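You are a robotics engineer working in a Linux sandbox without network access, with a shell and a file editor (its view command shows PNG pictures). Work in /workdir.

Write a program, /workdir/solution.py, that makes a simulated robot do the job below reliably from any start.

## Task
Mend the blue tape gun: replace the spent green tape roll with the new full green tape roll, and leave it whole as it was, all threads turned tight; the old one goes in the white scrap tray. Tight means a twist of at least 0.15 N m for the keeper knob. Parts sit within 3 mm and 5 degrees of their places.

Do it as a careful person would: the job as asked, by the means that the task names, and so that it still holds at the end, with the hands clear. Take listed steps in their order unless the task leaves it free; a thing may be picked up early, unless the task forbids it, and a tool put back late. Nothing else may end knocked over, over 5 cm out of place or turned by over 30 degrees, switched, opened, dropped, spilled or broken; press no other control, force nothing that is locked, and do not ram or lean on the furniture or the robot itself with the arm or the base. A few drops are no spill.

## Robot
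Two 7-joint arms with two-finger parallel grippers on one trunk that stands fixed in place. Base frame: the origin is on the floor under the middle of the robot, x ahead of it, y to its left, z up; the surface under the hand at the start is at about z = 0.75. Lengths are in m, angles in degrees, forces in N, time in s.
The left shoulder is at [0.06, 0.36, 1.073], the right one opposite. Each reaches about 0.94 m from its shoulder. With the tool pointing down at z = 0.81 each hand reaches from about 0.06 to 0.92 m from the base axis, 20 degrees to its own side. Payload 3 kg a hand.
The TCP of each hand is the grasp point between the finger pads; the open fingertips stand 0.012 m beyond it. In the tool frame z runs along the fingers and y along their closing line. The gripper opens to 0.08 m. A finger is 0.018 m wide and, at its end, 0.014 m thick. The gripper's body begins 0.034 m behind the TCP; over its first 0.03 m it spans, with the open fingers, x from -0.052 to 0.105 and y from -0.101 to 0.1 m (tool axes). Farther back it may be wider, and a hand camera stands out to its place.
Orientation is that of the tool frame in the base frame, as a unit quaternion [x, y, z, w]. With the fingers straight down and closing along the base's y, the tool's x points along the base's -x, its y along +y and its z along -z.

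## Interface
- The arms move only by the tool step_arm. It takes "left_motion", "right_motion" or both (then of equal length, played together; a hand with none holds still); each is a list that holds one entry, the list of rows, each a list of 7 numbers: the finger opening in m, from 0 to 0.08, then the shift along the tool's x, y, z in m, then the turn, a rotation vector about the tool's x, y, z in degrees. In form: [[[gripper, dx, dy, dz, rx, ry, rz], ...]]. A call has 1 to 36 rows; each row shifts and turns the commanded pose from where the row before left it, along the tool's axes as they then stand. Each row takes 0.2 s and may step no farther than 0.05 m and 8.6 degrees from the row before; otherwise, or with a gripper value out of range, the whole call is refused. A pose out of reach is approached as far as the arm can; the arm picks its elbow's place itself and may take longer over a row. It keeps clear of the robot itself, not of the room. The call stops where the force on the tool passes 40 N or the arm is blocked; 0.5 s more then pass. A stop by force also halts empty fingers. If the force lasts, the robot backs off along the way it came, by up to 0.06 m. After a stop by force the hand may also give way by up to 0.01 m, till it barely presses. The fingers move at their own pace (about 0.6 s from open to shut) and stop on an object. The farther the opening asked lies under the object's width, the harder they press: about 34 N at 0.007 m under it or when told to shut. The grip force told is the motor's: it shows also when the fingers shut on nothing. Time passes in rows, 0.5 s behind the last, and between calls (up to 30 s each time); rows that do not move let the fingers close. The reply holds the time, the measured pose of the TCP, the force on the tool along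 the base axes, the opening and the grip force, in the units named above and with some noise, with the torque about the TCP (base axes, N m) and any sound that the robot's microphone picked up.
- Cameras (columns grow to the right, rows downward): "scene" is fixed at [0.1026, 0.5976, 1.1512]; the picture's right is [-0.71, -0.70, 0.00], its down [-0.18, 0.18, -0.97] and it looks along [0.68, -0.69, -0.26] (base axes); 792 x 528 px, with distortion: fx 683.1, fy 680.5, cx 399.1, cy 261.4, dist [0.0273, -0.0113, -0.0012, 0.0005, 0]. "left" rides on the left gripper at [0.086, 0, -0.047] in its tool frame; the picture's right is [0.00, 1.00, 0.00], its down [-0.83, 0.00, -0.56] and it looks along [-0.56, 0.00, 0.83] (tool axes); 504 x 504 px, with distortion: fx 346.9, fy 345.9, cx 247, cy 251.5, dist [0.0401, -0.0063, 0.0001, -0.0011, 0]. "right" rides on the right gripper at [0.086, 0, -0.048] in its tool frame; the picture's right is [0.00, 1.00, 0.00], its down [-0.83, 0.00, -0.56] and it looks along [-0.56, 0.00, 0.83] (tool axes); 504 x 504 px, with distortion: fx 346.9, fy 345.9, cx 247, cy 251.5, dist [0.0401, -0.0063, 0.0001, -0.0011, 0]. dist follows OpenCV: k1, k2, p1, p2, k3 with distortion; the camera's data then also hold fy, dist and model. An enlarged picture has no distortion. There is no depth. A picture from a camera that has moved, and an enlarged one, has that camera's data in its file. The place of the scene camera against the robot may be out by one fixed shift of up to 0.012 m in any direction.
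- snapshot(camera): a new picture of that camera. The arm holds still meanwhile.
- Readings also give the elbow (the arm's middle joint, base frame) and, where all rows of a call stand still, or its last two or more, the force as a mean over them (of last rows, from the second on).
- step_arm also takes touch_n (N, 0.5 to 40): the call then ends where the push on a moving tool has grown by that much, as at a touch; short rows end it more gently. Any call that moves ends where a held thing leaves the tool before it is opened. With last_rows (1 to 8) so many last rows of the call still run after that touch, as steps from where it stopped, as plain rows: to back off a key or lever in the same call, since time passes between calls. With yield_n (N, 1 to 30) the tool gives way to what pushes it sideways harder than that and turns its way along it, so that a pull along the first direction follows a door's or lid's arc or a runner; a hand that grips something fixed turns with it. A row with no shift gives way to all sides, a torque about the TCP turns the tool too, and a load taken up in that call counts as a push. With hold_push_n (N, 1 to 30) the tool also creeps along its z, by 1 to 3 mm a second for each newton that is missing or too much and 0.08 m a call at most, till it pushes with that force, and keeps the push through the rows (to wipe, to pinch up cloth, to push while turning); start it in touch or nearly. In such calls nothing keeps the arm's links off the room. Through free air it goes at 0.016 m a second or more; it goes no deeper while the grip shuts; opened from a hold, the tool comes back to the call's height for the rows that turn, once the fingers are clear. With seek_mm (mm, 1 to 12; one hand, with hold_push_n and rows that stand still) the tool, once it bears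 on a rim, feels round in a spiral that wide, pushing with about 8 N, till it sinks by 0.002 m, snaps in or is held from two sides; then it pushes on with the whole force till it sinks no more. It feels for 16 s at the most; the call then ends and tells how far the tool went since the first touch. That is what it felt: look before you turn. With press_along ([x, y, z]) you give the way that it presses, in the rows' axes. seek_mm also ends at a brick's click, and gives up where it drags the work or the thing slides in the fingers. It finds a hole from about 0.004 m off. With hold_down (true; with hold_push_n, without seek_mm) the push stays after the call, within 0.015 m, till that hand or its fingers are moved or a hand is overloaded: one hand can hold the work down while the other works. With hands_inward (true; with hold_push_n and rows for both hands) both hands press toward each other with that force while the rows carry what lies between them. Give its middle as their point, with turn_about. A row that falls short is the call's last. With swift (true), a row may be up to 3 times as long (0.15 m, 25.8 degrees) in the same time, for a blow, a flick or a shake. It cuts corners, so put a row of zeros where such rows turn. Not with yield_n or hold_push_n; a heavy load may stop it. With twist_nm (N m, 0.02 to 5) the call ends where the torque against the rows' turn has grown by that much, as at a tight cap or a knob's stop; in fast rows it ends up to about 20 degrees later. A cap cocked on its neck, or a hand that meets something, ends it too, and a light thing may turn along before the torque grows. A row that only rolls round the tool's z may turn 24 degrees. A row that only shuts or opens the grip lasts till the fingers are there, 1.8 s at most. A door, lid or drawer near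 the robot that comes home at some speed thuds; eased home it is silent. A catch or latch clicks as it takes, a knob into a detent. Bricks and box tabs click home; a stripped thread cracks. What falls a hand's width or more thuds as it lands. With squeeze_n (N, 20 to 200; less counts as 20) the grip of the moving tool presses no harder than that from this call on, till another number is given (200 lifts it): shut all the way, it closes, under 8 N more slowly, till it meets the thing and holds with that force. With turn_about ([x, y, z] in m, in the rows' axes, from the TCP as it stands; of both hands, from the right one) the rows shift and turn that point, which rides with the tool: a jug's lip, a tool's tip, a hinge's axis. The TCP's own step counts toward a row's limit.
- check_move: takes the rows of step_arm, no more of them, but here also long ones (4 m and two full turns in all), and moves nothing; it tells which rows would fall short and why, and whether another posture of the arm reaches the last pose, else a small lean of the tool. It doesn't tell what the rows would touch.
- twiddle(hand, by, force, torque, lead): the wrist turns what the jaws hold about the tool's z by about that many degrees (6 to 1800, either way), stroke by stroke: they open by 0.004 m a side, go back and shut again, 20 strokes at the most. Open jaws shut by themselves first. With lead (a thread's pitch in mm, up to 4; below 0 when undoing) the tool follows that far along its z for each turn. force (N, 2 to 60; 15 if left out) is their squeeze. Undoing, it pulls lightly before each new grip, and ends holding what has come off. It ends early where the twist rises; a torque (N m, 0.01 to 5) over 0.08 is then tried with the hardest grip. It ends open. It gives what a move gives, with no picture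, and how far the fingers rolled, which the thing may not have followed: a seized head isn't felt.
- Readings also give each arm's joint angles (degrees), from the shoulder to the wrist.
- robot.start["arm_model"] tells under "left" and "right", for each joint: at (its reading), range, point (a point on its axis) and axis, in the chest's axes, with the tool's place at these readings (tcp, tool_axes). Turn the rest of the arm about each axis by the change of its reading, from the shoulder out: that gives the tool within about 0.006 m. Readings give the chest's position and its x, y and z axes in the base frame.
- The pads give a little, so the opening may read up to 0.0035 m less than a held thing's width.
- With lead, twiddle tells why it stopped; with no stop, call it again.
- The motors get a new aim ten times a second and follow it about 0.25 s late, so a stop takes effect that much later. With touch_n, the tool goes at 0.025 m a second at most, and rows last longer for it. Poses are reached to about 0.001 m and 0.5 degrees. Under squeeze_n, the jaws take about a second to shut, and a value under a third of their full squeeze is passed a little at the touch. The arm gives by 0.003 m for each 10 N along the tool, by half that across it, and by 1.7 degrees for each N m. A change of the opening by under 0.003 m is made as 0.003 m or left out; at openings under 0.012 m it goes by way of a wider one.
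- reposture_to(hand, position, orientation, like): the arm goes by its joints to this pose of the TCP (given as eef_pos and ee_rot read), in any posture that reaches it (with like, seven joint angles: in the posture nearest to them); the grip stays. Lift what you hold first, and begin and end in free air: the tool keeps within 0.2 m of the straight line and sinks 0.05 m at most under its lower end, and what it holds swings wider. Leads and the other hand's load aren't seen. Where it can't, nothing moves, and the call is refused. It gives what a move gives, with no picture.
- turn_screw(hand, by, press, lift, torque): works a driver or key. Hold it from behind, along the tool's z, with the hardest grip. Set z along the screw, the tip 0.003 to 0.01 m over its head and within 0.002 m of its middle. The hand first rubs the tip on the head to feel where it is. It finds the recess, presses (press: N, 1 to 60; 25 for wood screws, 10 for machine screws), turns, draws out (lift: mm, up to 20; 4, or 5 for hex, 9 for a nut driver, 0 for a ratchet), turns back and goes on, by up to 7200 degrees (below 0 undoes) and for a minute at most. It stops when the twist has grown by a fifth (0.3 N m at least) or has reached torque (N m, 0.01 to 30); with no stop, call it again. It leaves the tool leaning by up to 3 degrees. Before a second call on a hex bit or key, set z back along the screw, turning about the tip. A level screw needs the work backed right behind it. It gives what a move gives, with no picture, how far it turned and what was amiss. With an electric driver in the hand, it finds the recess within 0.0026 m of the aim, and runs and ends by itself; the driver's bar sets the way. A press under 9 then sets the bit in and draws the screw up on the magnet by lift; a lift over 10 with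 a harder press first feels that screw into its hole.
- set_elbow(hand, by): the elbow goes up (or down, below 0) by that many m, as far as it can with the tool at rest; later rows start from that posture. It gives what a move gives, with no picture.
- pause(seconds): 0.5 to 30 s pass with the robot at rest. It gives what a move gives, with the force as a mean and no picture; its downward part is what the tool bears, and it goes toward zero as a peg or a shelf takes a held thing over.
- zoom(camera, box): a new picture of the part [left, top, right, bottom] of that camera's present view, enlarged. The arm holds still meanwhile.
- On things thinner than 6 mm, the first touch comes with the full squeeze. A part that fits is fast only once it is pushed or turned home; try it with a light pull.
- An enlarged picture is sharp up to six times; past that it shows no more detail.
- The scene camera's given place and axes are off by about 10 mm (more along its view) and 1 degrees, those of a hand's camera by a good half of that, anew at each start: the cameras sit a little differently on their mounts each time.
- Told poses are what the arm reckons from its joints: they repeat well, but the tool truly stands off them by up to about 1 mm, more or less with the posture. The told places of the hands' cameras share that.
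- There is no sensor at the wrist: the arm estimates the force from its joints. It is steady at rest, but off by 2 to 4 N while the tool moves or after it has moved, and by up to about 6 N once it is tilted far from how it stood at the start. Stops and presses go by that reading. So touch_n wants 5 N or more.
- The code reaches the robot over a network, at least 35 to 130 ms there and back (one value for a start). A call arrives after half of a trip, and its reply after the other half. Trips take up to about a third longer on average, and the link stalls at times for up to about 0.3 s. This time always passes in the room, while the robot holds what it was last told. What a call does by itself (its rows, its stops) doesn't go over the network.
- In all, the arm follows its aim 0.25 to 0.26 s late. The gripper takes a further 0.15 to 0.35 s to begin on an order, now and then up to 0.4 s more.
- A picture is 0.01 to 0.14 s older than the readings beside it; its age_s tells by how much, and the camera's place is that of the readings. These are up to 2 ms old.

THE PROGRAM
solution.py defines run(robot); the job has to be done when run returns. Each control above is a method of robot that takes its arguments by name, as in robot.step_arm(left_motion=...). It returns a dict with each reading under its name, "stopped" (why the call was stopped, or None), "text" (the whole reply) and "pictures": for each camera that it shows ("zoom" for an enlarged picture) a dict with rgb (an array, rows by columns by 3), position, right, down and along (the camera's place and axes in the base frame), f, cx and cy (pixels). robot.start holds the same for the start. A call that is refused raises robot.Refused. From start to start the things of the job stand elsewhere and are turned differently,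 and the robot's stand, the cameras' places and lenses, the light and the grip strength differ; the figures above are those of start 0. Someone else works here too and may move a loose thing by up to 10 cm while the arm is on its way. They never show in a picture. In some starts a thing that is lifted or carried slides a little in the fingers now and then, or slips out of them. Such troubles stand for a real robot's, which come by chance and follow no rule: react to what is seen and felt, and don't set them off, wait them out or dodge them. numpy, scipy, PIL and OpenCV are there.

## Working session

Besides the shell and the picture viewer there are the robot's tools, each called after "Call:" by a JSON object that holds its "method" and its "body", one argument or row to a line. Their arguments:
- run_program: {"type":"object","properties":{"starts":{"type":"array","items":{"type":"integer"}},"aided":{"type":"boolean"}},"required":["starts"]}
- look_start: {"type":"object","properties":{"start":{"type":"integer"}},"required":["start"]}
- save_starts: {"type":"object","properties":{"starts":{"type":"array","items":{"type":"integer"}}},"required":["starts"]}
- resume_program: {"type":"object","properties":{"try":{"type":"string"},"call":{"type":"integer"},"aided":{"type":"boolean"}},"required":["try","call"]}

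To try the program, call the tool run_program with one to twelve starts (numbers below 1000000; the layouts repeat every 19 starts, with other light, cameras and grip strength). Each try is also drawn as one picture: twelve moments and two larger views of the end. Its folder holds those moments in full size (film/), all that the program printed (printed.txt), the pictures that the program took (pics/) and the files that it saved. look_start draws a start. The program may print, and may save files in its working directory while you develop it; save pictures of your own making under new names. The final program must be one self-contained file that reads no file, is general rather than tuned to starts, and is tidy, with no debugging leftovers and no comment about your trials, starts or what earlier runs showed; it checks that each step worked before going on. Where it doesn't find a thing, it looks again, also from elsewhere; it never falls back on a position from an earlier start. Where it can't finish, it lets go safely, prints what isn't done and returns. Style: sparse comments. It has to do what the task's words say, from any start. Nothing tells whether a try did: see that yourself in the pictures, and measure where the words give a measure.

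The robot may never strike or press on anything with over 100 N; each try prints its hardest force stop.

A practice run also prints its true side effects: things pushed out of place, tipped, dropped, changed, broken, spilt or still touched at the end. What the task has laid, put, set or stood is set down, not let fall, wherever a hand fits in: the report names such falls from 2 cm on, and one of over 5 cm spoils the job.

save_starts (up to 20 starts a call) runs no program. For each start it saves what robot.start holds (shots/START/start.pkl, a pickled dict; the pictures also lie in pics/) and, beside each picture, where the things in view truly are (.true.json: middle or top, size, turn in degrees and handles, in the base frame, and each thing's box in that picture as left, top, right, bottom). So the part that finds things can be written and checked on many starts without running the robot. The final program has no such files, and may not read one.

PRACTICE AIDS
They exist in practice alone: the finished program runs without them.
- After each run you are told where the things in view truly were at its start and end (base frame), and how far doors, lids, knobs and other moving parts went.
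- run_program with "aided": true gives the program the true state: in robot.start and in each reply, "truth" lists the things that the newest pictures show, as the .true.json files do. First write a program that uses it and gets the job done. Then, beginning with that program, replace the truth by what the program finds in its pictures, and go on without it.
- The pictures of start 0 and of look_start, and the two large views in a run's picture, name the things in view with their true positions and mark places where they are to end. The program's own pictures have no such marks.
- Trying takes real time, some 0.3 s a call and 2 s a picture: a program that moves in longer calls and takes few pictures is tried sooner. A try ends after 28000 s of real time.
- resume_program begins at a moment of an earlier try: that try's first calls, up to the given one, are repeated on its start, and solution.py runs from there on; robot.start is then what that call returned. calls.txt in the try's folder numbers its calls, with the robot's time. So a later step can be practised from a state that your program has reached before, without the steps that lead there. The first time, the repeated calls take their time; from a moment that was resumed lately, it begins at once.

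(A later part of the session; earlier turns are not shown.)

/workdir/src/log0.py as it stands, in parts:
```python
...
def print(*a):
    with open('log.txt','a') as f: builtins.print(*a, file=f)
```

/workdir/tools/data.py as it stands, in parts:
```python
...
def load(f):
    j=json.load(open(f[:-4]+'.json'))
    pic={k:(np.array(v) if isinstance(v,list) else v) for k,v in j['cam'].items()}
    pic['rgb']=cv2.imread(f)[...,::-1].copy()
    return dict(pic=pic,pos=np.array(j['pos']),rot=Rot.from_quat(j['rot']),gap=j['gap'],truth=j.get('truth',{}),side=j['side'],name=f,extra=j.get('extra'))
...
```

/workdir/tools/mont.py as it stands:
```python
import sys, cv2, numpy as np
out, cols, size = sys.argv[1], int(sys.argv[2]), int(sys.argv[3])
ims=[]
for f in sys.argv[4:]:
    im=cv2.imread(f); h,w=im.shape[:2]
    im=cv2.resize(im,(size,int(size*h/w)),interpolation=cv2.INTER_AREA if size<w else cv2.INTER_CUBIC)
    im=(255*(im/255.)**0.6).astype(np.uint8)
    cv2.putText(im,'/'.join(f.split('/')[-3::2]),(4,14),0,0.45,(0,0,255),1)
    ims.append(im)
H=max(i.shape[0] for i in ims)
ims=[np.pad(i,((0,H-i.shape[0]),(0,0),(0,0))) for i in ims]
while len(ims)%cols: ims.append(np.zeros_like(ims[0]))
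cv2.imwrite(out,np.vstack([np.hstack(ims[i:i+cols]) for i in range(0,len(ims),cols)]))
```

Call:
{"method": "run_program", "body": {
  "starts": [25,28,40,41],
  "aided": true
}}

```text
start 25: the program ran to its end; ended at 981 s after 216 calls; force stops 0; side effects: none; picture: runs/010_start25/film.png
truly, at the start (base frame, m): blue tape gun middle [0.66, -0.178, 0.792], turned -90.0 degrees; full green tape roll middle [0.753, 0.175, 0.774], turned 50.0 degrees; keeper knob middle [0.622, -0.246, 0.822], turned -90.0 degrees; spent green tape roll middle [0.622, -0.246, 0.787], turned -90.0 degrees; white scrap tray top [0.572, -0.461, 0.754], turned -111.0 degrees; ball of used tape middle [0.582, 0.125, 0.762], turned -40.0 degrees; ball of used tape middle [0.528, 0.035, 0.762], turned 10.0 degrees; ball of used tape middle [0.502, 0.185, 0.762], turned -90.0 degrees; empty tape core middle [0.538, 0.29, 0.774], turned -50.0 degrees; marker pen middle [0.515, -0.08, 0.759], turned -86.0 degrees; white scrap tray middle [0.572, -0.461, 0.767], turned -111.0 degrees; tape gun middle [0.881, -0.121, 0.78], turned -48.0 degrees
truly, at the end (base frame, m): blue tape gun middle [0.743, -0.23, 0.792], turned -101.0 degrees; full green tape roll middle [0.693, -0.289, 0.787], turned -1.0 degrees; keeper knob middle [0.693, -0.29, 0.822], turned -176.0 degrees; spent green tape roll middle [0.577, -0.46, 0.778], turned -88.0 degrees; empty tape core middle [0.538, 0.29, 0.774], turned -50.0 degrees; white scrap tray middle [0.572, -0.461, 0.767], turned -111.0 degrees; half used brown tape roll middle [0.547, 0.545, 0.774], turned -90.0 degrees; ball of used tape middle [0.502, 0.185, 0.762], turned -90.0 degrees; ball of used tape middle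 [0.582, 0.125, 0.762], turned -40.0 degrees
truly, parts that move: tape turns from 0 (shut) to 75 (open) degrees: 0 at the start, 0 to 0 on the way, 0 at the end; tape turns from 0 (shut) to 75 (open) degrees: 0 at the start, 0 to 0 on the way, 0 at the end; tape turns from 0 (shut) to 75 (open) degrees: 0 at the start, 0 to 0 on the way, 0 at the end; tape turns from 0 (shut) to 75 (open) degrees: 0 at the start, 0 to 0 on the way, 0 at the end; tape turns from 0 (shut) to 75 (open) degrees: 0 at the start, 0 to 0 on the way, 0 at the end; tape turns from 0 (shut) to 75 (open) degrees: 0 at the start, 0 to 0 on the way, 0 at the end; tape turns from 0 (shut) to 75 (open) degrees: 0 at the start, 0 to 0 on the way, 0 at the end; tape turns from 0 (shut) to 75 (open) degrees: 0 at the start, 0 to 0 on the way, 0 at the end

start 28: the program ran to its end; ended at 663 s after 177 calls; force stops 0; side effects: none; picture: runs/010_start28/film.png
truly, at the start (base frame, m): blue tape gun middle [0.8, -0.116, 0.792], turned -94.0 degrees; full green tape roll middle [0.857, 0.193, 0.774], turned -118.0 degrees; keeper knob middle [0.758, -0.181, 0.822], turned -94.0 degrees; spent green tape roll middle [0.758, -0.181, 0.787], turned -94.0 degrees; white scrap tray top [0.731, -0.406, 0.754], turned -83.0 degrees; ball of used tape middle [0.678, 0.085, 0.762], turned 10.0 degrees; marker pen middle [0.665, -0.03, 0.759], turned -86.0 degrees; ball of used tape middle [0.652, 0.235, 0.762], turned -90.0 degrees; ball of used tape middle [0.732, 0.175, 0.762], turned -40.0 degrees; white scrap tray middle [0.731, -0.406, 0.767], turned -83.0 degrees; empty tape core middle [0.688, 0.34, 0.774], turned -50.0 degrees
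truly, at the end (base frame, m): blue tape gun middle [0.786, -0.1, 0.792], turned -102.0 degrees; full green tape roll middle [0.735, -0.158, 0.787], turned -146.0 degrees; keeper knob middle [0.734, -0.158, 0.822], turned 163.0 degrees; spent green tape roll middle [0.734, -0.41, 0.778], turned -95.0 degrees; white scrap tray top [0.732, -0.406, 0.754], turned -83.0 degrees; empty tape core middle [0.688, 0.34, 0.774], turned -50.0 degrees; ball of used tape middle [0.652, 0.235, 0.762], turned -90.0 degrees; half used brown tape roll middle [0.697, 0.595, 0.774], turned -90.0 degrees; white scrap tray middle [0.732, -0.406, 0.767], turned -83.0 degrees; ball of used tape middle [0.732, 0.175, 0.762], turned -40.0 degrees
truly, parts that move: tape turns from 0 (shut) to 75 (open) degrees: 0 at the start, 0 to 0 on the way, 0 at the end; tape turns from 0 (shut) to 75 (open) degrees: 0 at the start, 0 to 0 on the way, 0 at the end; tape turns from 0 (shut) to 75 (open) degrees: 0 at the start, 0 to 0 on the way, 0 at the end; tape turns from 0 (shut) to 75 (open) degrees: 0 at the start, 0 to 0 on the way, 0 at the end; tape turns from 0 (shut) to 75 (open) degrees: 0 at the start, 0 to 0 on the way, 0 at the end; tape gun brake nut turns from 0 (shut) to 180 (open) degrees: 0 at the start, 0 to 0 on the way, 0 at the end; tape turns from 0 (shut) to 75 (open) degrees: 0 at the start, 0 to 0 on the way, 0 at the end; tape turns from 0 (shut) to 75 (open) degrees: 0 at the start, 0 to 0 on the way, 0 at the end

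start 40: the program ran to its end; ended at 619 s after 184 calls; force stops 0; side effects: none; picture: runs/010_start40/film.png
truly, at the start (base frame, m): blue tape gun middle [0.638, -0.027, 0.792], turned -89.0 degrees; full green tape roll middle [0.677, 0.27, 0.774], turned -85.0 degrees; keeper knob middle [0.601, -0.095, 0.822], turned -89.0 degrees; spent green tape roll middle [0.601, -0.095, 0.787], turned -89.0 degrees; white scrap tray top [0.555, -0.298, 0.754], turned -69.0 degrees; white scrap tray middle [0.555, -0.298, 0.767], turned -69.0 degrees; ball of used tape middle [0.582, 0.275, 0.762], turned -40.0 degrees; ball of used tape middle [0.528, 0.185, 0.762], turned 10.0 degrees; tape middle [0.845, -0.238, 0.774], turned to 0.0 degrees (shut 0.0, open 75.0); tape middle [0.843, -0.226, 0.774], turned to 0.0 degrees (shut 0.0, open 75.0); tape middle [0.859, -0.259, 0.774], turned to 0.0 degrees (shut 0.0, open 75.0); tape middle [0.844, -0.213, 0.774], turned to 0.0 degrees (shut 0.0, open 75.0); tape middle [0.87, -0.265, 0.774], turned to 0.0 degrees (shut 0.0, open 75.0); tape middle [0.849, -0.202, 0.774], turned to 0.0 degrees (shut 0.0, open 75.0); tape middle [0.882, -0.269, 0.774], turned to 0.0 degrees (shut 0.0, open 75.0); tape middle [0.857, -0.192, 0.774], turned to 0.0 degrees (shut 0.0, open 75.0)
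truly, at the end (base frame, m): blue tape gun middle [0.631, -0.036, 0.792], turned -92.0 degrees; full green tape roll middle [0.59, -0.103, 0.787], turned -173.0 degrees; keeper knob middle [0.591, -0.102, 0.822], turned -145.0 degrees; spent green tape roll middle [0.559, -0.3, 0.778], turned -87.0 degrees; white scrap tray top [0.555, -0.298, 0.754], turned -69.0 degrees; empty tape core middle [0.538, 0.44, 0.774], turned -50.0 degrees; ball of used tape middle [0.502, 0.335, 0.762], turned -90.0 degrees; ball of used tape middle [0.582, 0.275, 0.762], turned -40.0 degrees; ball of used tape middle [0.528, 0.185, 0.762], turned 10.0 degrees; white scrap tray middle [0.555, -0.298, 0.767], turned -69.0 degrees; half used brown tape roll middle [0.547, 0.695, 0.774], turned -90.0 degrees; marker pen middle [0.515, 0.07, 0.759], turned -86.0 degrees
truly, parts that move: tape turns from 0 (shut) to 75 (open) degrees: 0 at the start, 0 to 0 on the way, 0 at the end; tape turns from 0 (shut) to 75 (open) degrees: 0 at the start, 0 to 0 on the way, 0 at the end; tape turns from 0 (shut) to 75 (open) degrees: 0 at the start, 0 to 0 on the way, 0 at the end; tape turns from 0 (shut) to 75 (open) degrees: 0 at the start, 0 to 0 on the way, 0 at the end; tape turns from 0 (shut) to 75 (open) degrees: 0 at the start, 0 to 0 on the way, 0 at the end; tape turns from 0 (shut) to 75 (open) degrees: 0 at the start, 0 to 0 on the way, 0 at the end; tape turns from 0 (shut) to 75 (open) degrees: 0 at the start, 0 to 0 on the way, 0 at the end; tape turns from 0 (shut) to 75 (open) degrees: 0 at the start, 0 to 0 on the way, 0 at the end

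start 41: the program ran to its end; ended at 330 s after 110 calls; force stops 0; side effects: rg old on the floor; rg old was dropped, not set down; picture: runs/010_start41/film.png
truly, at the start (base frame, m): blue tape gun middle [0.686, -0.08, 0.792], turned -91.0 degrees; full green tape roll middle [0.75, 0.281, 0.774], turned -75.0 degrees; keeper knob middle [0.647, -0.146, 0.822], turned -91.0 degrees; spent green tape roll middle [0.647, -0.146, 0.787], turned -91.0 degrees; white scrap tray top [0.622, -0.357, 0.754], turned -115.0 degrees; ball of used tape middle [0.578, 0.135, 0.762], turned 10.0 degrees; ball of used tape middle [0.632, 0.225, 0.762], turned -40.0 degrees; ball of used tape middle [0.552, 0.285, 0.762], turned -90.0 degrees; white scrap tray middle [0.622, -0.357, 0.767], turned -115.0 degrees; marker pen middle [0.565, 0.02, 0.759], turned -86.0 degrees; empty tape core middle [0.588, 0.39, 0.774], turned -50.0 degrees; tape middle [0.894, -0.263, 0.774], turned to 0.0 degrees (shut 0.0, open 75.0)
truly, at the end (base frame, m): blue tape gun middle [0.684, -0.086, 0.792], turned -93.0 degrees; full green tape roll middle [0.75, 0.281, 0.774], turned -75.0 degrees; keeper knob middle [0.437, -0.185, 0.76], turned -138.0 degrees; white scrap tray top [0.622, -0.357, 0.754], turned -115.0 degrees; empty tape core middle [0.588, 0.39, 0.774], turned -50.0 degrees; ball of used tape middle [0.552, 0.285, 0.762], turned -90.0 degrees; ball of used tape middle [0.632, 0.225, 0.762], turned -40.0 degrees; white scrap tray middle [0.622, -0.357, 0.767], turned -115.0 degrees; ball of used tape middle [0.578, 0.135, 0.762], turned 10.0 degrees; half used brown tape roll middle [0.597, 0.645, 0.774], turned -90.0 degrees
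truly, parts that move: tape turns from 0 (shut) to 75 (open) degrees: 0 at the start, 0 to 0 on the way, 0 at the end; tape turns from 0 (shut) to 75 (open) degrees: 0 at the start, 0 to 0 on the way, 0 at the end; tape turns from 0 (shut) to 75 (open) degrees: 0 at the start, 0 to 0 on the way, 0 at the end; tape turns from 0 (shut) to 75 (open) degrees: 0 at the start, 0 to 0 on the way, 0 at the end; tape turns from 0 (shut) to 75 (open) degrees: 0 at the start, 0 to 0 on the way, 0 at the end; tape gun brake nut turns from 0 (shut) to 180 (open) degrees: 0 at the start, 0 to 0 on the way, 0 at the end; tape turns from 0 (shut) to 75 (open) degrees: 0 at the start, 0 to 0 on the way, 0 at the end; tape turns from 0 (shut) to 75 (open) degrees: 0 at the start, 0 to 0 on the way, 0 at the end
Stopped: the spent roll is nowhere to be seen. Not done: put the spent roll in the scrap tray; put the full roll on the hub; screw the keeper knob on tight.
```

```bash
cd /workdir && grep -v match runs/010_start41/log.txt | awk '($1>=55 && $1<=80) || (/circle/ && NR>75 && NR<125)' | cut -c1-300 | head -60
```

```text
 55 l step t=254.4 [0.6972 0.0282 0.886 ] F [ 2.8 -0.8 -1. ] Mz 0.16 gap 0.0796 0.2   [scrap_spent_roll/search/release_gun]
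 56 l step t=258.1 [0.4787 0.3784 1.0514] F [ 1.7  0.7 -4. ] Mz 0.17 gap 0.0796 0.1   [scrap_spent_roll/search/release_gun]
 57 r step t=259.1 [ 0.5008 -0.3993  1.0803] F [-0.4  0.5 -0.2] Mz -0.34 gap 0.0456 0.1   [scrap_spent_roll/search]
 58 look right [scrap_spent_roll/search] full [0.75, 0.281, 0.774]0 keeper [0.437, -0.185, 0.76]0 spent [0.641, -0.151, 0.788]0
 59 r step t=262.7 [ 0.6442 -0.151   0.885 ] F [-0.2 -1.   1.7] Mz -0.07 gap 0.0488 0.0   [scrap_spent_roll/sight/sight_hub]
 60 r step t=263.5 [ 0.6445 -0.1511  0.8751] F [-0.3 -0.3  1.6] Mz 0.14 gap 0.0488 0.1   [scrap_spent_roll/sight/sight_hub]
 61 look right [scrap_spent_roll/sight/sight_hub] full [0.75, 0.281, 0.774]0 keeper [0.437, -0.185, 0.76]0 spent [0.641, -0.151, 0.788]0
 62 r step t=264.4 [ 0.6443 -0.1512  0.8852] F [ 0.5 -1.2  0.4] Mz -0.17 gap 0.0488 0.1   [scrap_spent_roll/pick]
 63 r step t=265.4 [ 0.6026 -0.1506  0.9152] F [0.2 1.  1.3] Mz -0.24 gap 0.0195 0.1   [scrap_spent_roll/pick]
 64 look right [scrap_spent_roll/pick] full [0.75, 0.281, 0.774]0 keeper [0.437, -0.185, 0.76]0 spent [0.641, -0.151, 0.788]0
         circle red [ 0.6404 -0.1517  0.8119] share 0.61 slant 0.0
 65 r step t=266.5 [ 0.6014 -0.1494  0.8451] F [-0.7 -0.4  0.4] Mz -0.01 gap 0.0195 0.1   [scrap_spent_roll/pick]
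 66 look right [scrap_spent_roll/pick] full [0.75, 0.281, 0.774]0 keeper [0.437, -0.185, 0.76]0 spent [0.641, -0.151, 0.788]0
         circle red [ 0.6408 -0.1513  0.812 ] share 0.53 slant 0.0
 67 r step t=267.5 [ 0.6021 -0.1504  0.845 ] F [-0.8 -0.5 -0.4] Mz -0.03 gap 0.0195 0.0   [scrap_spent_roll/pick]
 68 r step t=269.7 [ 0.6024 -0.1494  0.8053] F [-0.9 -0.2  1.1] Mz -0.04 gap 0.0195 0.1 {'touch_n': 6}  [scrap_spent_roll/pick]
 69 r step t=271.0 [ 0.6024 -0.1494  0.8053] F [-0.8 -0.3  1.1] Mz -0.04 gap 0.0039 32.1   [scrap_spent_roll/pick]
 70 r step t=272.9 [ 0.6024 -0.15    0.8852] F [ 0.4 -0.5 -0.8] Mz -0.21 gap 0.0039 31.7   [scrap_spent_roll/pick]
 71 r step t=276.5 [ 0.6892 -0.4971  0.8849] F [-0.3  0.8  1. ] Mz -0.24 gap 0.0039 32.4   [scrap_spent_roll/carry]
 72 look right [scrap_spent_roll] full [0.75, 0.281, 0.774]0 keeper [0.437, -0.185, 0.76]0 spent [0.729, -0.499, 0.867]0
 73 look right [scrap_spent_roll/sits_square] full [0.75, 0.281, 0.774]0 keeper [0.437, -0.185, 0.76]0 spent [0.729, -0.499, 0.867]0
         circle red [ 0.7286 -0.4985  0.8908] share 0.29 slant 1.2
         circle red [ 0.7285 -0.502   0.8923] share 0.26 slant 3.9
         circle red [ 0.7286 -0.4962  0.8909] share 0.24 slant 6.0
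 74 r step t=277.8 [ 0.6957 -0.5276  0.885 ] F [-0.6 -0.6 -1.5] Mz -0.03 gap 0.0039 32.2   [scrap_spent_roll/carry]
 75 r step t=279.6 [ 0.6958 -0.5269  0.8258] F [-0.5 -1.   0.6] Mz 0.05 gap 0.0039 31.6   [scrap_spent_roll/set_down]
 76 r step t=281.8 [ 0.6959 -0.5276  0.7839] F [-0.6 -0.7  0.6] Mz -0.02 gap 0.0039 31.9 {'touch_n': 5}  [scrap_spent_roll/set_down]
 77 r step t=283.7 [ 0.696  -0.5276  0.7839] F [-0.6 -0.8  0.9] Mz -0.02 gap 0.0211 0.1  ['heard: thud'] [scrap_spent_roll/set_down/let_go]
 78 r step t=285.5 [ 0.6962 -0.5268  0.8849] F [-0.5  0.7 -0.7] Mz -0.3 gap 0.0211 0.0   [scrap_spent_roll/set_down/let_go]
 79 r step t=288.8 [ 0.6574 -0.5274  1.0007] F [ 0.6  0.1 -0.4] Mz -0.18 gap 0.0211 0.1   [scrap_spent_roll/search]
 80 look right [scrap_spent_roll/search] full [0.75, 0.281, 0.774]0 keeper [0.437, -0.185, 0.76]0 spent [0.817, -0.554, 0.024]0
         circle red [0.776 0.282 0.798] share 0.00 slant 0.0
```

View /workdir/runs/010_start41/film.png

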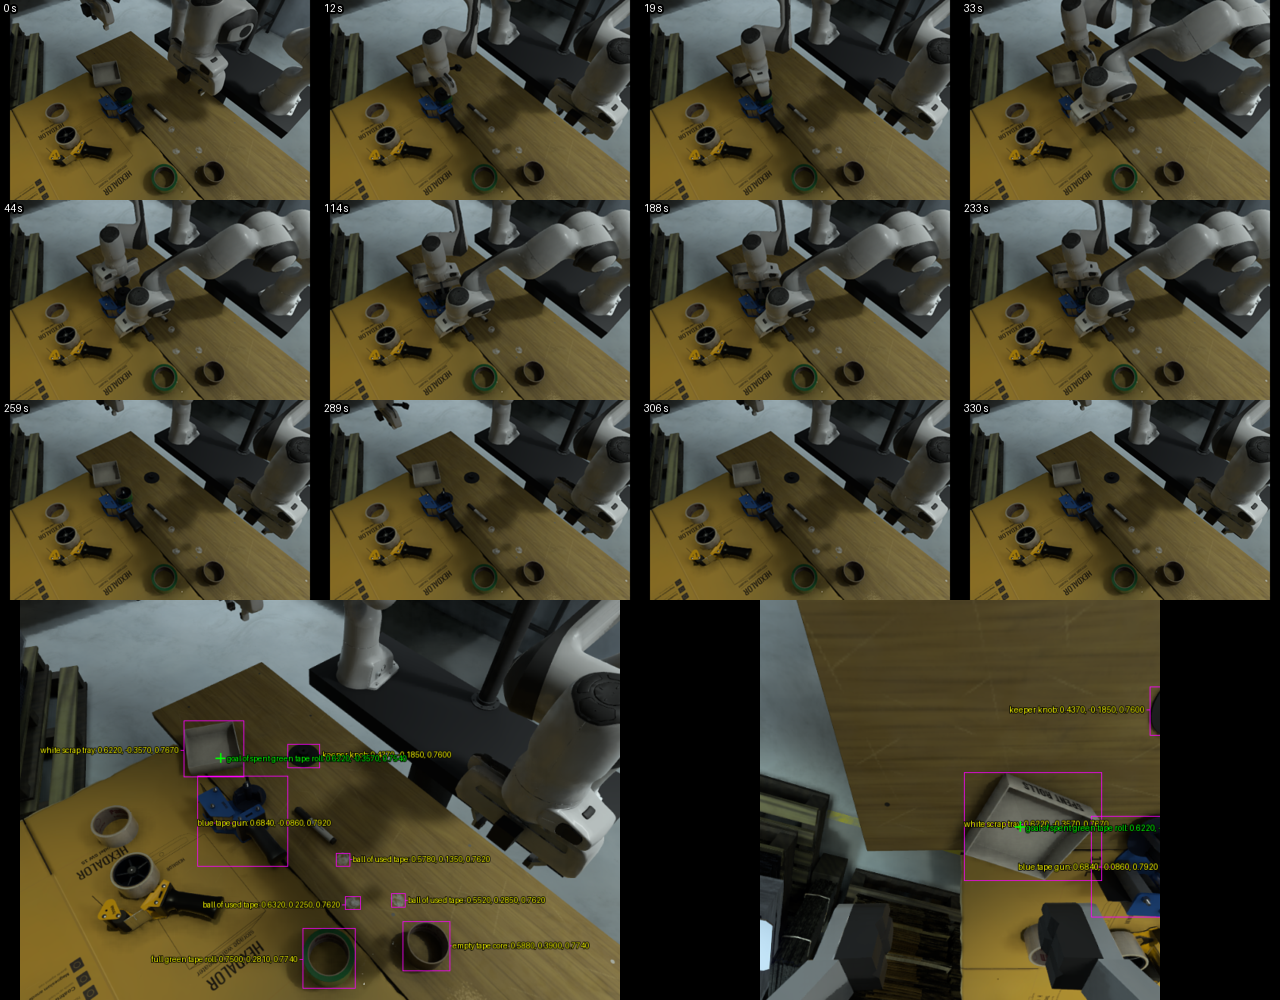

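```bash
cd /workdir && grep -A1 "look right \[scrap_spent_roll\(/search\)\?\]" runs/010_start*/log.txt | grep "match pale" | cut -c1-120; ls runs/010_start41/d0[57]*png; python tools/mont.py view/m41.png 2 504 $(ls runs/010_start41/d05*png | tail -2) runs/010_start41/d072_right.png $(ls runs/010_start40/d05*png | head -1)
```

```text
runs/010_start25/log.txt-         match pale 0.90 [ 0.5695 -0.4597] 66.0
runs/010_start25/log.txt-         match pale 0.38 [ 0.5675 -0.4677] 66.0
runs/010_start25/log.txt-         match pale 0.81 [ 0.5695 -0.4597] 66.0
runs/010_start28/log.txt-         match pale 0.96 [ 0.7271 -0.4072] 6.0
runs/010_start28/log.txt-         match pale 0.30 [ 0.7291 -0.3952] 6.0
runs/010_start28/log.txt-         match pale 0.85 [ 0.7271 -0.4072] 6.0
runs/010_start40/log.txt-         match pale 0.96 [ 0.5518 -0.2982] 24.0
runs/010_start40/log.txt-         match pale 0.28 [ 0.5498 -0.2862] 24.0
runs/010_start40/log.txt-         match pale 0.86 [ 0.5518 -0.2982] 24.0
runs/010_start41/log.txt-         match pale 0.44 [ 0.6798 -0.5053] 78.0
runs/010_start41/log.txt-         match pale 0.58 [ 0.728 -0.528] 78.0
runs/010_start41/log.txt-         match pale 0.12 [ 0.722 -0.622] 66.0
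runs/010_start41/log.txt-         match pale 0.49 [ 0.648 -0.632] 66.0
runs/010_start41/log.txt-         match pale 0.59 [ 0.73  -0.528] 84.0
runs/010_start41/d053_right.png
runs/010_start41/d058_right.png
runs/010_start41/d072_right.png
runs/010_start41/d073_right.png
```

View /workdir/view/m41.png

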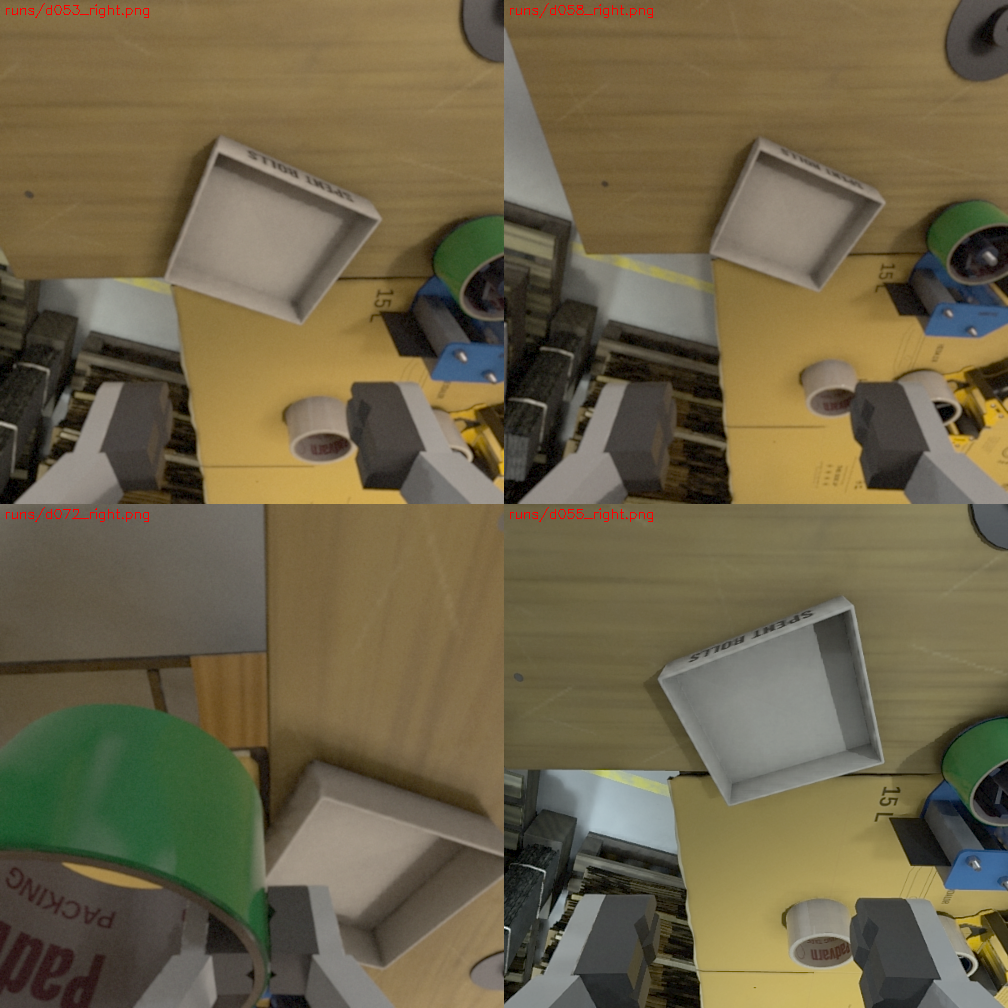

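Call:
{"method": "save_starts", "body": {
  "starts": [1000,1001,1002,1003,1004,1005,1006,1007,1008,1009,1010,1011,1012,1013,1014,1015,1016,1017,1018,1019]
}}

```text
shots/1000: start.pkl, pics/000_scene.true.json, pics/000_right.true.json, pics/000_left.true.json
shots/1001: start.pkl, pics/000_scene.true.json, pics/000_right.true.json, pics/000_left.true.json
shots/1002: start.pkl, pics/000_scene.true.json, pics/000_right.true.json, pics/000_left.true.json
shots/1003: start.pkl, pics/000_scene.true.json, pics/000_right.true.json, pics/000_left.true.json
shots/1004: start.pkl, pics/000_scene.true.json, pics/000_right.true.json, pics/000_left.true.json
shots/1005: start.pkl, pics/000_scene.true.json, pics/000_right.true.json, pics/000_left.true.json
shots/1006: start.pkl, pics/000_scene.true.json, pics/000_right.true.json, pics/000_left.true.json
shots/1007: start.pkl, pics/000_scene.true.json, pics/000_right.true.json, pics/000_left.true.json
shots/1008: start.pkl, pics/000_scene.true.json, pics/000_right.true.json, pics/000_left.true.json
shots/1009: start.pkl, pics/000_scene.true.json, pics/000_right.true.json, pics/000_left.true.json
shots/1010: start.pkl, pics/000_scene.true.json, pics/000_right.true.json, pics/000_left.true.json
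shots/1011: start.pkl, pics/000_scene.true.json, pics/000_right.true.json, pics/000_left.true.json
shots/1012: start.pkl, pics/000_scene.true.json, pics/000_right.true.json, pics/000_left.true.json
shots/1013: start.pkl, pics/000_scene.true.json, pics/000_right.true.json, pics/000_left.true.json
shots/1014: start.pkl, pics/000_scene.true.json, pics/000_right.true.json, pics/000_left.true.json
shots/1015: start.pkl, pics/000_scene.true.json, pics/000_right.true.json, pics/000_left.true.json
shots/1016: start.pkl, pics/000_scene.true.json, pics/000_right.true.json, pics/000_left.true.json
shots/1017: start.pkl, pics/000_scene.true.json, pics/000_right.true.json, pics/000_left.true.json
shots/1018: start.pkl, pics/000_scene.true.json, pics/000_right.true.json, pics/000_left.true.json
shots/1019: start.pkl, pics/000_scene.true.json, pics/000_right.true.json, pics/000_left.true.json
```

```bash
cd /workdir && ls shots | tr '\n' ' '; ls shots/1000 shots/1000/pics; grep -v match runs/010_start25/log.txt | grep -E "twid|seek|Stop|steady_gun\]|circle (chroma|green|warm)" | cut -c1-250 | sed 's/F \[[^]]*\]//' | tail -62
```

```text
0 1 10 1000 1001 1002 1003 1004 1005 1006 1007 1008 1009 1010 1011 1012 1013 1014 1015 1016 1017 1018 1019 11 12 13 14 15 16 17 18 2 3 4 5 6 7 8 9 shots/1000:
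pics
start.pkl

shots/1000/pics:
000_left.json
000_left.png
000_left.true.json
000_right.json
000_right.png
000_right.true.json
000_scene.json
000_scene.png
000_scene.true.json
         circle chroma [ 0.629  -0.2426  0.8162] share 0.88 slant 0.0
         circle chroma [ 0.6298 -0.2421  0.8158] share 0.83 slant 0.0
         circle chroma [ 0.6289 -0.2424  0.8159] share 0.84 slant 0.0
         circle chroma [ 0.6294 -0.242   0.8166] share 0.81 slant 0.0
         circle chroma [ 0.6203 -0.2399  0.8163] share 0.91 slant 0.0
         circle chroma [ 0.6162 -0.2479  0.8164] share 0.98 slant 0.0
         circle chroma [ 0.6159 -0.2474  0.8164] share 0.99 slant 0.0
 23 r step t=31.6 [ 0.5755 -0.298   0.9506]  Mz 0.28 gap 0.0799 0.2   [remove_knob/steady_gun]
 24 l step t=35.2 [ 0.6661 -0.0696  0.8853]  Mz -0.06 gap 0.0799 0.1   [remove_knob/steady_gun]
 25 l step t=36.1 [ 0.6658 -0.0687  0.8371]  Mz -0.12 gap 0.0799 0.0   [remove_knob/steady_gun]
 26 l step t=38.5 [ 0.6662 -0.069   0.7896]  Mz 0.07 gap 0.0799 0.2 {'touch_n': 8}  [remove_knob/steady_gun]
 27 l step t=41.1 [ 0.666  -0.0684  0.7894]  Mz 0.13 gap 0.0407 19.0 {'squeeze_n': 20}  [remove_knob/steady_gun]
 28 l step t=42.3 [ 0.6658 -0.0684  0.7894]  Mz 0.06 gap 0.0437 0.2 {'squeeze_n': 200}  [remove_knob/steady_gun]
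         circle chroma [ 0.624  -0.2474  0.8142] share 0.89 slant 0.0
 34 r twid t=120.8 [ 0.6237 -0.2465  0.8328]  Mz 0.1 gap 0.0455 0.1 {'by': -1800, 'force': 20, 'lead': -1.25} ['fingers rolled: -281.0', 'strokes: 5'] [remove_knob/unscrew]
         circle chroma [ 0.6245 -0.2464  0.8154] share 0.89 slant 0.0
 39 r twid t=204.0 [ 0.6235 -0.2463  0.8337]  Mz 0.05 gap 0.0448 0.1 {'by': -1800, 'force': 20, 'lead': -1.25} ['fingers rolled: -341.0', 'strokes: 6'] [remove_knob/unscrew]
         circle chroma [ 0.624  -0.2474  0.8165] share 0.89 slant 0.0
 44 r twid t=290.3 [ 0.6218 -0.2467  0.835 ]  Mz 0.24 gap 0.0454 0.1 {'by': -1800, 'force': 20, 'lead': -1.25} ['fingers rolled: -341.0', 'strokes: 6'] [remove_knob/unscrew]
         circle chroma [ 0.6225 -0.2465  0.8178] share 0.89 slant 0.0
 49 r twid t=362.1 [ 0.6226 -0.2469  0.8356]  Mz 0.06 gap 0.0454 0.1 {'by': -1800, 'force': 20, 'lead': -1.25} ['fingers rolled: -281.0', 'strokes: 5'] [remove_knob/unscrew]
         circle chroma [ 0.6233 -0.2471  0.8186] share 0.87 slant 0.0
 54 r twid t=444.8 [ 0.6227 -0.2464  0.8349]  Mz 0.05 gap 0.0447 0.0 {'by': -1800, 'force': 20, 'lead': -1.25} ['fingers rolled: -281.0', 'strokes: 6'] [remove_knob/unscrew]
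         circle chroma [ 0.6233 -0.2463  0.82  ] share 0.88 slant 0.0
 59 r twid t=518.8 [ 0.6225 -0.2461  0.8382]  Mz -0.06 gap 0.0455 0.1 {'by': -1800, 'force': 20, 'lead': -1.25} ['fingers rolled: -281.0', 'strokes: 5'] [remove_knob/unscrew]
         circle chroma [ 0.6235 -0.2469  0.8208] share 0.83 slant 0.0
 64 r twid t=588.1 [ 0.6227 -0.2464  0.8393]  Mz 0.06 gap 0.0452 0.0 {'by': -1800, 'force': 20, 'lead': -1.25} ['fingers rolled: -281.0', 'strokes: 5'] [remove_knob/unscrew]
         circle chroma [ 0.6236 -0.2471  0.8219] share 0.81 slant 0.0
 69 r twid t=609.1 [ 0.6242 -0.2464  0.8413]  Mz 0.18 gap 0.0288 18.2 {'by': -1800, 'force': 20, 'lead': -1.25} ['fingers rolled: -101.0', 'strokes: 2', 'stopped: it has come off its thread and is still held'] [remove_knob/unscrew]
         circle chroma [ 0.432  -0.2864  0.7537] share 0.88 slant 0.0
         circle chroma [ 0.4322 -0.2855  0.7533] share 0.93 slant 0.0
         circle greener [0.7504 0.1689 0.7942] share 0.96 slant 0.0
         circle greener [0.7502 0.1688 0.7955] share 0.58 slant 0.0
         circle warmer [ 0.6245 -0.2467  0.763 ] share 0.00 slant 0.0
         circle warmer [ 0.6964 -0.2975  0.763 ] share 0.61 slant 0.0
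         circle greener [ 0.412  -0.1395  0.7975] share 0.86 slant 0.0
         circle greener [ 0.4124 -0.139   0.7983] share 0.60 slant 0.0
         circle greener [ 0.6955 -0.2973  0.8935] share 0.28 slant 0.1
         circle greener [ 0.6949 -0.2988  0.8916] share 0.19 slant 6.6
         circle greener [ 0.6956 -0.2973  0.8935] share 0.28 slant 0.1
         circle greener [ 0.696  -0.2958  0.8117] share 0.92 slant 0.3
167 r step t=759.1 [ 0.6412 -0.3416  0.9502]  Mz -0.09 gap 0.0479 0.1   [refit_knob/steady_gun]
168 l step t=763.2 [ 0.7667 -0.1273  0.8851]  Mz 0.26 gap 0.0799 0.1   [refit_knob/steady_gun]
169 l step t=764.1 [ 0.7666 -0.1274  0.8367]  Mz 0.05 gap 0.0799 0.1   [refit_knob/steady_gun]
170 l step t=766.7 [ 0.7674 -0.1279  0.7893]  Mz 0.44 gap 0.0799 0.1 {'touch_n': 8}  [refit_knob/steady_gun]
171 l step t=770.0 [ 0.7675 -0.1276  0.7891]  Mz 0.23 gap 0.0416 17.7 {'squeeze_n': 20}  [refit_knob/steady_gun]
172 l step t=771.9 [ 0.767  -0.1276  0.7888]  Mz 0.33 gap 0.0447 0.0 {'squeeze_n': 200}  [refit_knob/steady_gun]
         circle greener [ 0.7004 -0.296   0.8113] share 0.94 slant 0.0
         circle chroma [ 0.4143 -0.2915  0.7537] share 0.87 slant 0.0
         circle chroma [ 0.414  -0.2904  0.7524] share 0.95 slant 0.0
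         circle chroma [ 0.5983 -0.3029  0.8702] share 0.75 slant 0.9
         circle chroma [ 0.5984 -0.3016  0.87  ] share 0.63 slant 4.1
         circle chroma [ 0.5983 -0.3029  0.8702] share 0.74 slant 0.9
191 r step t=798.8 [ 0.6979 -0.295   0.8365]  Mz -0.03 gap 0.0293 24.3 {'hold_push_n': 8, 'seek_mm': 5} ['the right tool went since the first touch: [-0.0016, -0.0015, -0.0054]', 'stopped in row 5 (right hand): it sank and bears aga
         circle chroma [ 0.6981 -0.2968  0.8218] share 0.70 slant 0.0
198 r twid t=871.0 [ 0.6963 -0.2933  0.833 ]  Mz 0.13 gap 0.0454 0.0 {'by': 1800, 'force': 20, 'lead': 1.25, 'torque': 0.3} ['fingers rolled: 1110.0', 'strokes: 7'] [refit_knob/tighten]
         circle chroma [ 0.6964 -0.294   0.8181] share 0.77 slant 0.0
203 r twid t=945.5 [ 0.6931 -0.2909  0.8318]  Mz -0.11 gap 0.0459 0.1 {'by': 1800, 'force': 20, 'lead': 1.25, 'torque': 0.3} ['fingers rolled: 1110.0', 'strokes: 7'] [refit_knob/tighten]
         circle chroma [ 0.6939 -0.2907  0.8146] share 0.90 slant 0.0
208 r twid t=967.0 [ 0.693  -0.2908  0.8297]  Mz -0.04 gap 0.0451 0.1 {'by': 1800, 'force': 20, 'lead': 1.25, 'torque': 0.3} ['fingers rolled: 1.0', 'strokes: 2', 'stopped: the twist at the wrist rose to the torque asked for'] [refi
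         circle chroma [ 0.6941 -0.2904  0.8147] share 0.91 slant 0.0
```

```bash
cd /workdir && for s in 28 40; do grep -v match runs/010_start$s/log.txt | grep -E "twid|seek|Stop|squeeze_n': 20}|look right \[.*(grip_knob|sight_hub)" | sed 's/F \[[^]]*\]//; s/{.by[^}]*}//; s/full \[[^k]*//; s/spent \[.*//' | cut -c1-200; echo; done; grep -v match runs/010_start25/log.txt | grep -E " look " | awk '$1>70 && $1<135' | cut -c1-200; python - <<'E'
import json,glob
for f in sorted(glob.glob('/workdir/runs/010_start25/d*.json'))[15:34]:
    t=json.load(open(f))['truth']['blue tape gun']; print(f[-15:],t['centre'],t['yaw'])
E
```

```text
 27 l step t=43.0 [ 0.8126 -0.0068  0.7898]  Mz -0.34 gap 0.0415 17.4 {'squeeze_n': 20}  [remove_knob/steady_gun]
 31 look right [remove_knob/unscrew/grip_knob/sight/sight_hub] keeper [0.758, -0.181, 0.822]0 
 34 r twid t=119.7 [ 0.7564 -0.1823  0.8323]  Mz 0.08 gap 0.0454 0.1  ['fingers rolled: -860.0', 'strokes: 6'] [remove_knob/unscrew]
 36 look right [remove_knob/unscrew/grip_knob/sight/sight_hub] keeper [0.757, -0.183, 0.825]0 
 39 r twid t=195.2 [ 0.7559 -0.1846  0.8354]  Mz 0.05 gap 0.0447 0.0  ['fingers rolled: -860.0', 'strokes: 6'] [remove_knob/unscrew]
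 41 look right [remove_knob/unscrew/grip_knob/sight/sight_hub] keeper [0.757, -0.185, 0.828]0 
 44 r twid t=239.7 [ 0.7545 -0.1875  0.8422]  Mz -0.03 gap 0.0294 16.9  ['fingers rolled: -500.0', 'strokes: 4', 'stopped: it has come off its thread and is still held'] [remove_knob/unscrew]
 56 look right [scrap_spent_roll/sight/sight_hub] keeper [0.546, -0.211, 0.76]0 
102 look right [mount_full_roll/sight_flange/sight_hub] keeper [0.546, -0.211, 0.76]0 
121 look right [mount_full_roll/seat_roll/sight/sight_hub] keeper [0.546, -0.211, 0.76]0 
129 l step t=380.1 [ 0.8112 -0.0123  0.7879]  Mz -0.06 gap 0.0417 16.8 {'squeeze_n': 20}  [refit_knob/steady_gun]
133 look right [refit_knob/sight/sight_hub] keeper [0.546, -0.211, 0.76]0 
149 r step t=422.8 [ 0.7617 -0.1864  0.8353]  Mz 0.25 gap 0.029 34.9 {'hold_push_n': 8, 'seek_mm': 5} ['the right tool went since the first touch: [0.0058, 0.0007, -0.0009]'] [refit_knob/set_on_stud]
150 r twid t=490.1 [ 0.7598 -0.1881  0.832 ]  Mz 0.13 gap 0.0449 0.0  ['fingers rolled: 1090.0', 'strokes: 7'] [refit_knob/tighten]
152 look right [refit_knob/tighten/grip_knob/sight/sight_hub] keeper [0.76, -0.188, 0.826]0 
155 r twid t=565.7 [ 0.7586 -0.19    0.8305]  Mz 0.08 gap 0.0457 0.0  ['fingers rolled: 1090.0', 'strokes: 7'] [refit_knob/tighten]
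157 look right [refit_knob/tighten/grip_knob/sight/sight_hub] keeper [0.759, -0.19, 0.822]0 
160 r twid t=606.6 [ 0.7538 -0.1877  0.829 ]  Mz 0.07 gap 0.0 25.3  ['fingers rolled: 149.0', 'strokes: 3', 'stopped: the grip shut on nothing'] [refit_knob/tighten]
162 look right [refit_knob/tighten/grip_knob/sight/sight_hub] keeper [0.737, -0.161, 0.822]0 
166 look right [refit_knob/tighten/grip_knob/sight/sight_hub] keeper [0.737, -0.161, 0.822]0 
169 r twid t=648.3 [ 0.7323 -0.1595  0.8304]  Mz 0.06 gap 0.045 0.1  ['fingers rolled: 266.0', 'strokes: 4', 'stopped: the twist at the wrist rose to the torque asked for'] [refit_knob/tighten]
171 look right [refit_knob/tighten/sight/sight_hub] keeper [0.734, -0.158, 0.822]0 

 29 l step t=44.1 [0.6433 0.0837 0.7891]  Mz 0.05 gap 0.0409 20.6 {'squeeze_n': 20}  [remove_knob/steady_gun]
 33 look right [remove_knob/unscrew/grip_knob/sight/sight_hub] keeper [0.601, -0.095, 0.822]0 
 36 r twid t=119.7 [ 0.601  -0.0976  0.8349]  Mz -0.01 gap 0.0455 0.1  ['fingers rolled: -880.0', 'strokes: 6'] [remove_knob/unscrew]
 38 look right [remove_knob/unscrew/grip_knob/sight/sight_hub] keeper [0.601, -0.097, 0.825]0 
 41 r twid t=195.6 [ 0.6008 -0.0995  0.8363]  Mz 0.0 gap 0.0451 0.2  ['fingers rolled: -880.0', 'strokes: 6'] [remove_knob/unscrew]
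 43 look right [remove_knob/unscrew/grip_knob/sight/sight_hub] keeper [0.601, -0.099, 0.828]0 
 46 r twid t=240.9 [ 0.6001 -0.0983  0.8418]  Mz -0.03 gap 0.0288 20.1  ['fingers rolled: -520.0', 'strokes: 4', 'stopped: it has come off its thread and is still held'] [remove_knob/unscrew]
 58 look right [scrap_spent_roll/sight/sight_hub] keeper [0.391, -0.139, 0.76]0 
103 look right [mount_full_roll/sight_flange/sight_hub] keeper [0.391, -0.139, 0.76]0 
124 look right [mount_full_roll/sight_flange/sight_hub] keeper [0.391, -0.139, 0.76]0 
143 look right [mount_full_roll/seat_roll/sight/sight_hub] keeper [0.391, -0.139, 0.76]0 
151 l step t=418.7 [0.6415 0.0791 0.7911]  Mz -0.21 gap 0.0407 21.0 {'squeeze_n': 20}  [refit_knob/steady_gun]
155 look right [refit_knob/sight/sight_hub] keeper [0.391, -0.139, 0.76]0 
171 r twid t=510.0 [ 0.5969 -0.0994  0.833 ]  Mz 0.03 gap 0.0446 0.1  ['fingers rolled: 1090.0', 'strokes: 7'] [refit_knob/tighten]
173 look right [refit_knob/tighten/grip_knob/sight/sight_hub] keeper [0.597, -0.1, 0.826]0 
176 r twid t=603.6 [ 0.5934 -0.1018  0.8294]  Mz -0.07 gap 0.0455 0.1  ['fingers rolled: 1042.0', 'strokes: 9', 'stopped: the twist at the wrist rose to the torque asked for'] [refit_knob/tighten]
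178 look right [refit_knob/tighten/sight/sight_hub] keeper [0.591, -0.102, 0.822]0 

 75 look right [remove_knob/pick_knob/pick] full [0.753, 0.175, 0.774]0 keeper [0.431, -0.285, 0.76]0 spent [0.624, -0.246, 0.788]0
 79 look right [remove_knob/pick_knob/pick] full [0.753, 0.175, 0.774]0 keeper [0.431, -0.285, 0.76]0 spent [0.624, -0.246, 0.788]0
 90 look right [scrap_spent_roll/search] full [0.753, 0.175, 0.774]0 keeper [0.414, -0.29, 0.76]0 spent [0.624, -0.246, 0.788]0
 93 look right [scrap_spent_roll/sight/sight_hub] full [0.753, 0.175, 0.774]0 keeper [0.414, -0.29, 0.76]0 spent [0.624, -0.246, 0.788]0
 96 look right [scrap_spent_roll/pick] full [0.753, 0.175, 0.774]0 keeper [0.414, -0.29, 0.76]0 spent [0.624, -0.246, 0.788]0
 98 look right [scrap_spent_roll/pick] full [0.753, 0.175, 0.774]0 keeper [0.414, -0.29, 0.76]0 spent [0.624, -0.246, 0.788]0
104 look right [scrap_spent_roll] full [0.753, 0.175, 0.774]0 keeper [0.414, -0.29, 0.76]0 spent [0.569, -0.428, 0.868]0
105 look right [scrap_spent_roll/sits_square] full [0.753, 0.175, 0.774]0 keeper [0.414, -0.29, 0.76]0 spent [0.569, -0.429, 0.868]0
112 look right [scrap_spent_roll/search] full [0.753, 0.175, 0.774]0 keeper [0.414, -0.29, 0.76]0 spent [0.577, -0.46, 0.778]0
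113 look right [scrap_spent_roll] full [0.753, 0.175, 0.774]0 keeper [0.414, -0.29, 0.76]0 spent [0.577, -0.46, 0.778]0
118 look right [mount_full_roll/find_room] full [0.753, 0.175, 0.774]0 keeper [0.414, -0.29, 0.76]0 spent [0.577, -0.46, 0.778]0
120 look right [mount_full_roll/locate/search] full [0.753, 0.175, 0.774]0 keeper [0.414, -0.29, 0.76]0 spent [0.577, -0.46, 0.778]0
123 look left [mount_full_roll/pick] full [0.753, 0.175, 0.774]0 keeper [0.414, -0.29, 0.76]0 spent [0.577, -0.46, 0.778]0
125 look left [mount_full_roll/pick] full [0.753, 0.175, 0.774]0 keeper [0.414, -0.29, 0.76]0 spent [0.577, -0.46, 0.778]0
d056_right.json [0.66, -0.178, 0.792] -90.0
d061_right.json [0.66, -0.178, 0.792] -90.0
d066_right.json [0.661, -0.178, 0.792] -90.0
d075_right.json [0.661, -0.178, 0.792] -89.0
d079_right.json [0.661, -0.178, 0.792] -89.0
d090_right.json [0.661, -0.178, 0.792] -89.0
d093_right.json [0.661, -0.178, 0.792] -89.0
d096_right.json [0.661, -0.178, 0.792] -89.0
d098_right.json [0.661, -0.178, 0.792] -89.0
d104_right.json [0.661, -0.178, 0.792] -89.0
d105_right.json [0.661, -0.178, 0.792] -89.0
d112_right.json [0.661, -0.178, 0.792] -89.0
d113_right.json [0.661, -0.178, 0.792] -89.0
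d118_right.json [0.661, -0.178, 0.792] -89.0
d120_right.json [0.661, -0.178, 0.792] -89.0
/d123_left.json [0.661, -0.178, 0.792] -89.0
/d125_left.json [0.661, -0.178, 0.792] -89.0
d138_right.json [0.742, -0.235, 0.792] -98.0
d141_right.json [0.742, -0.235, 0.792] -98.0
```

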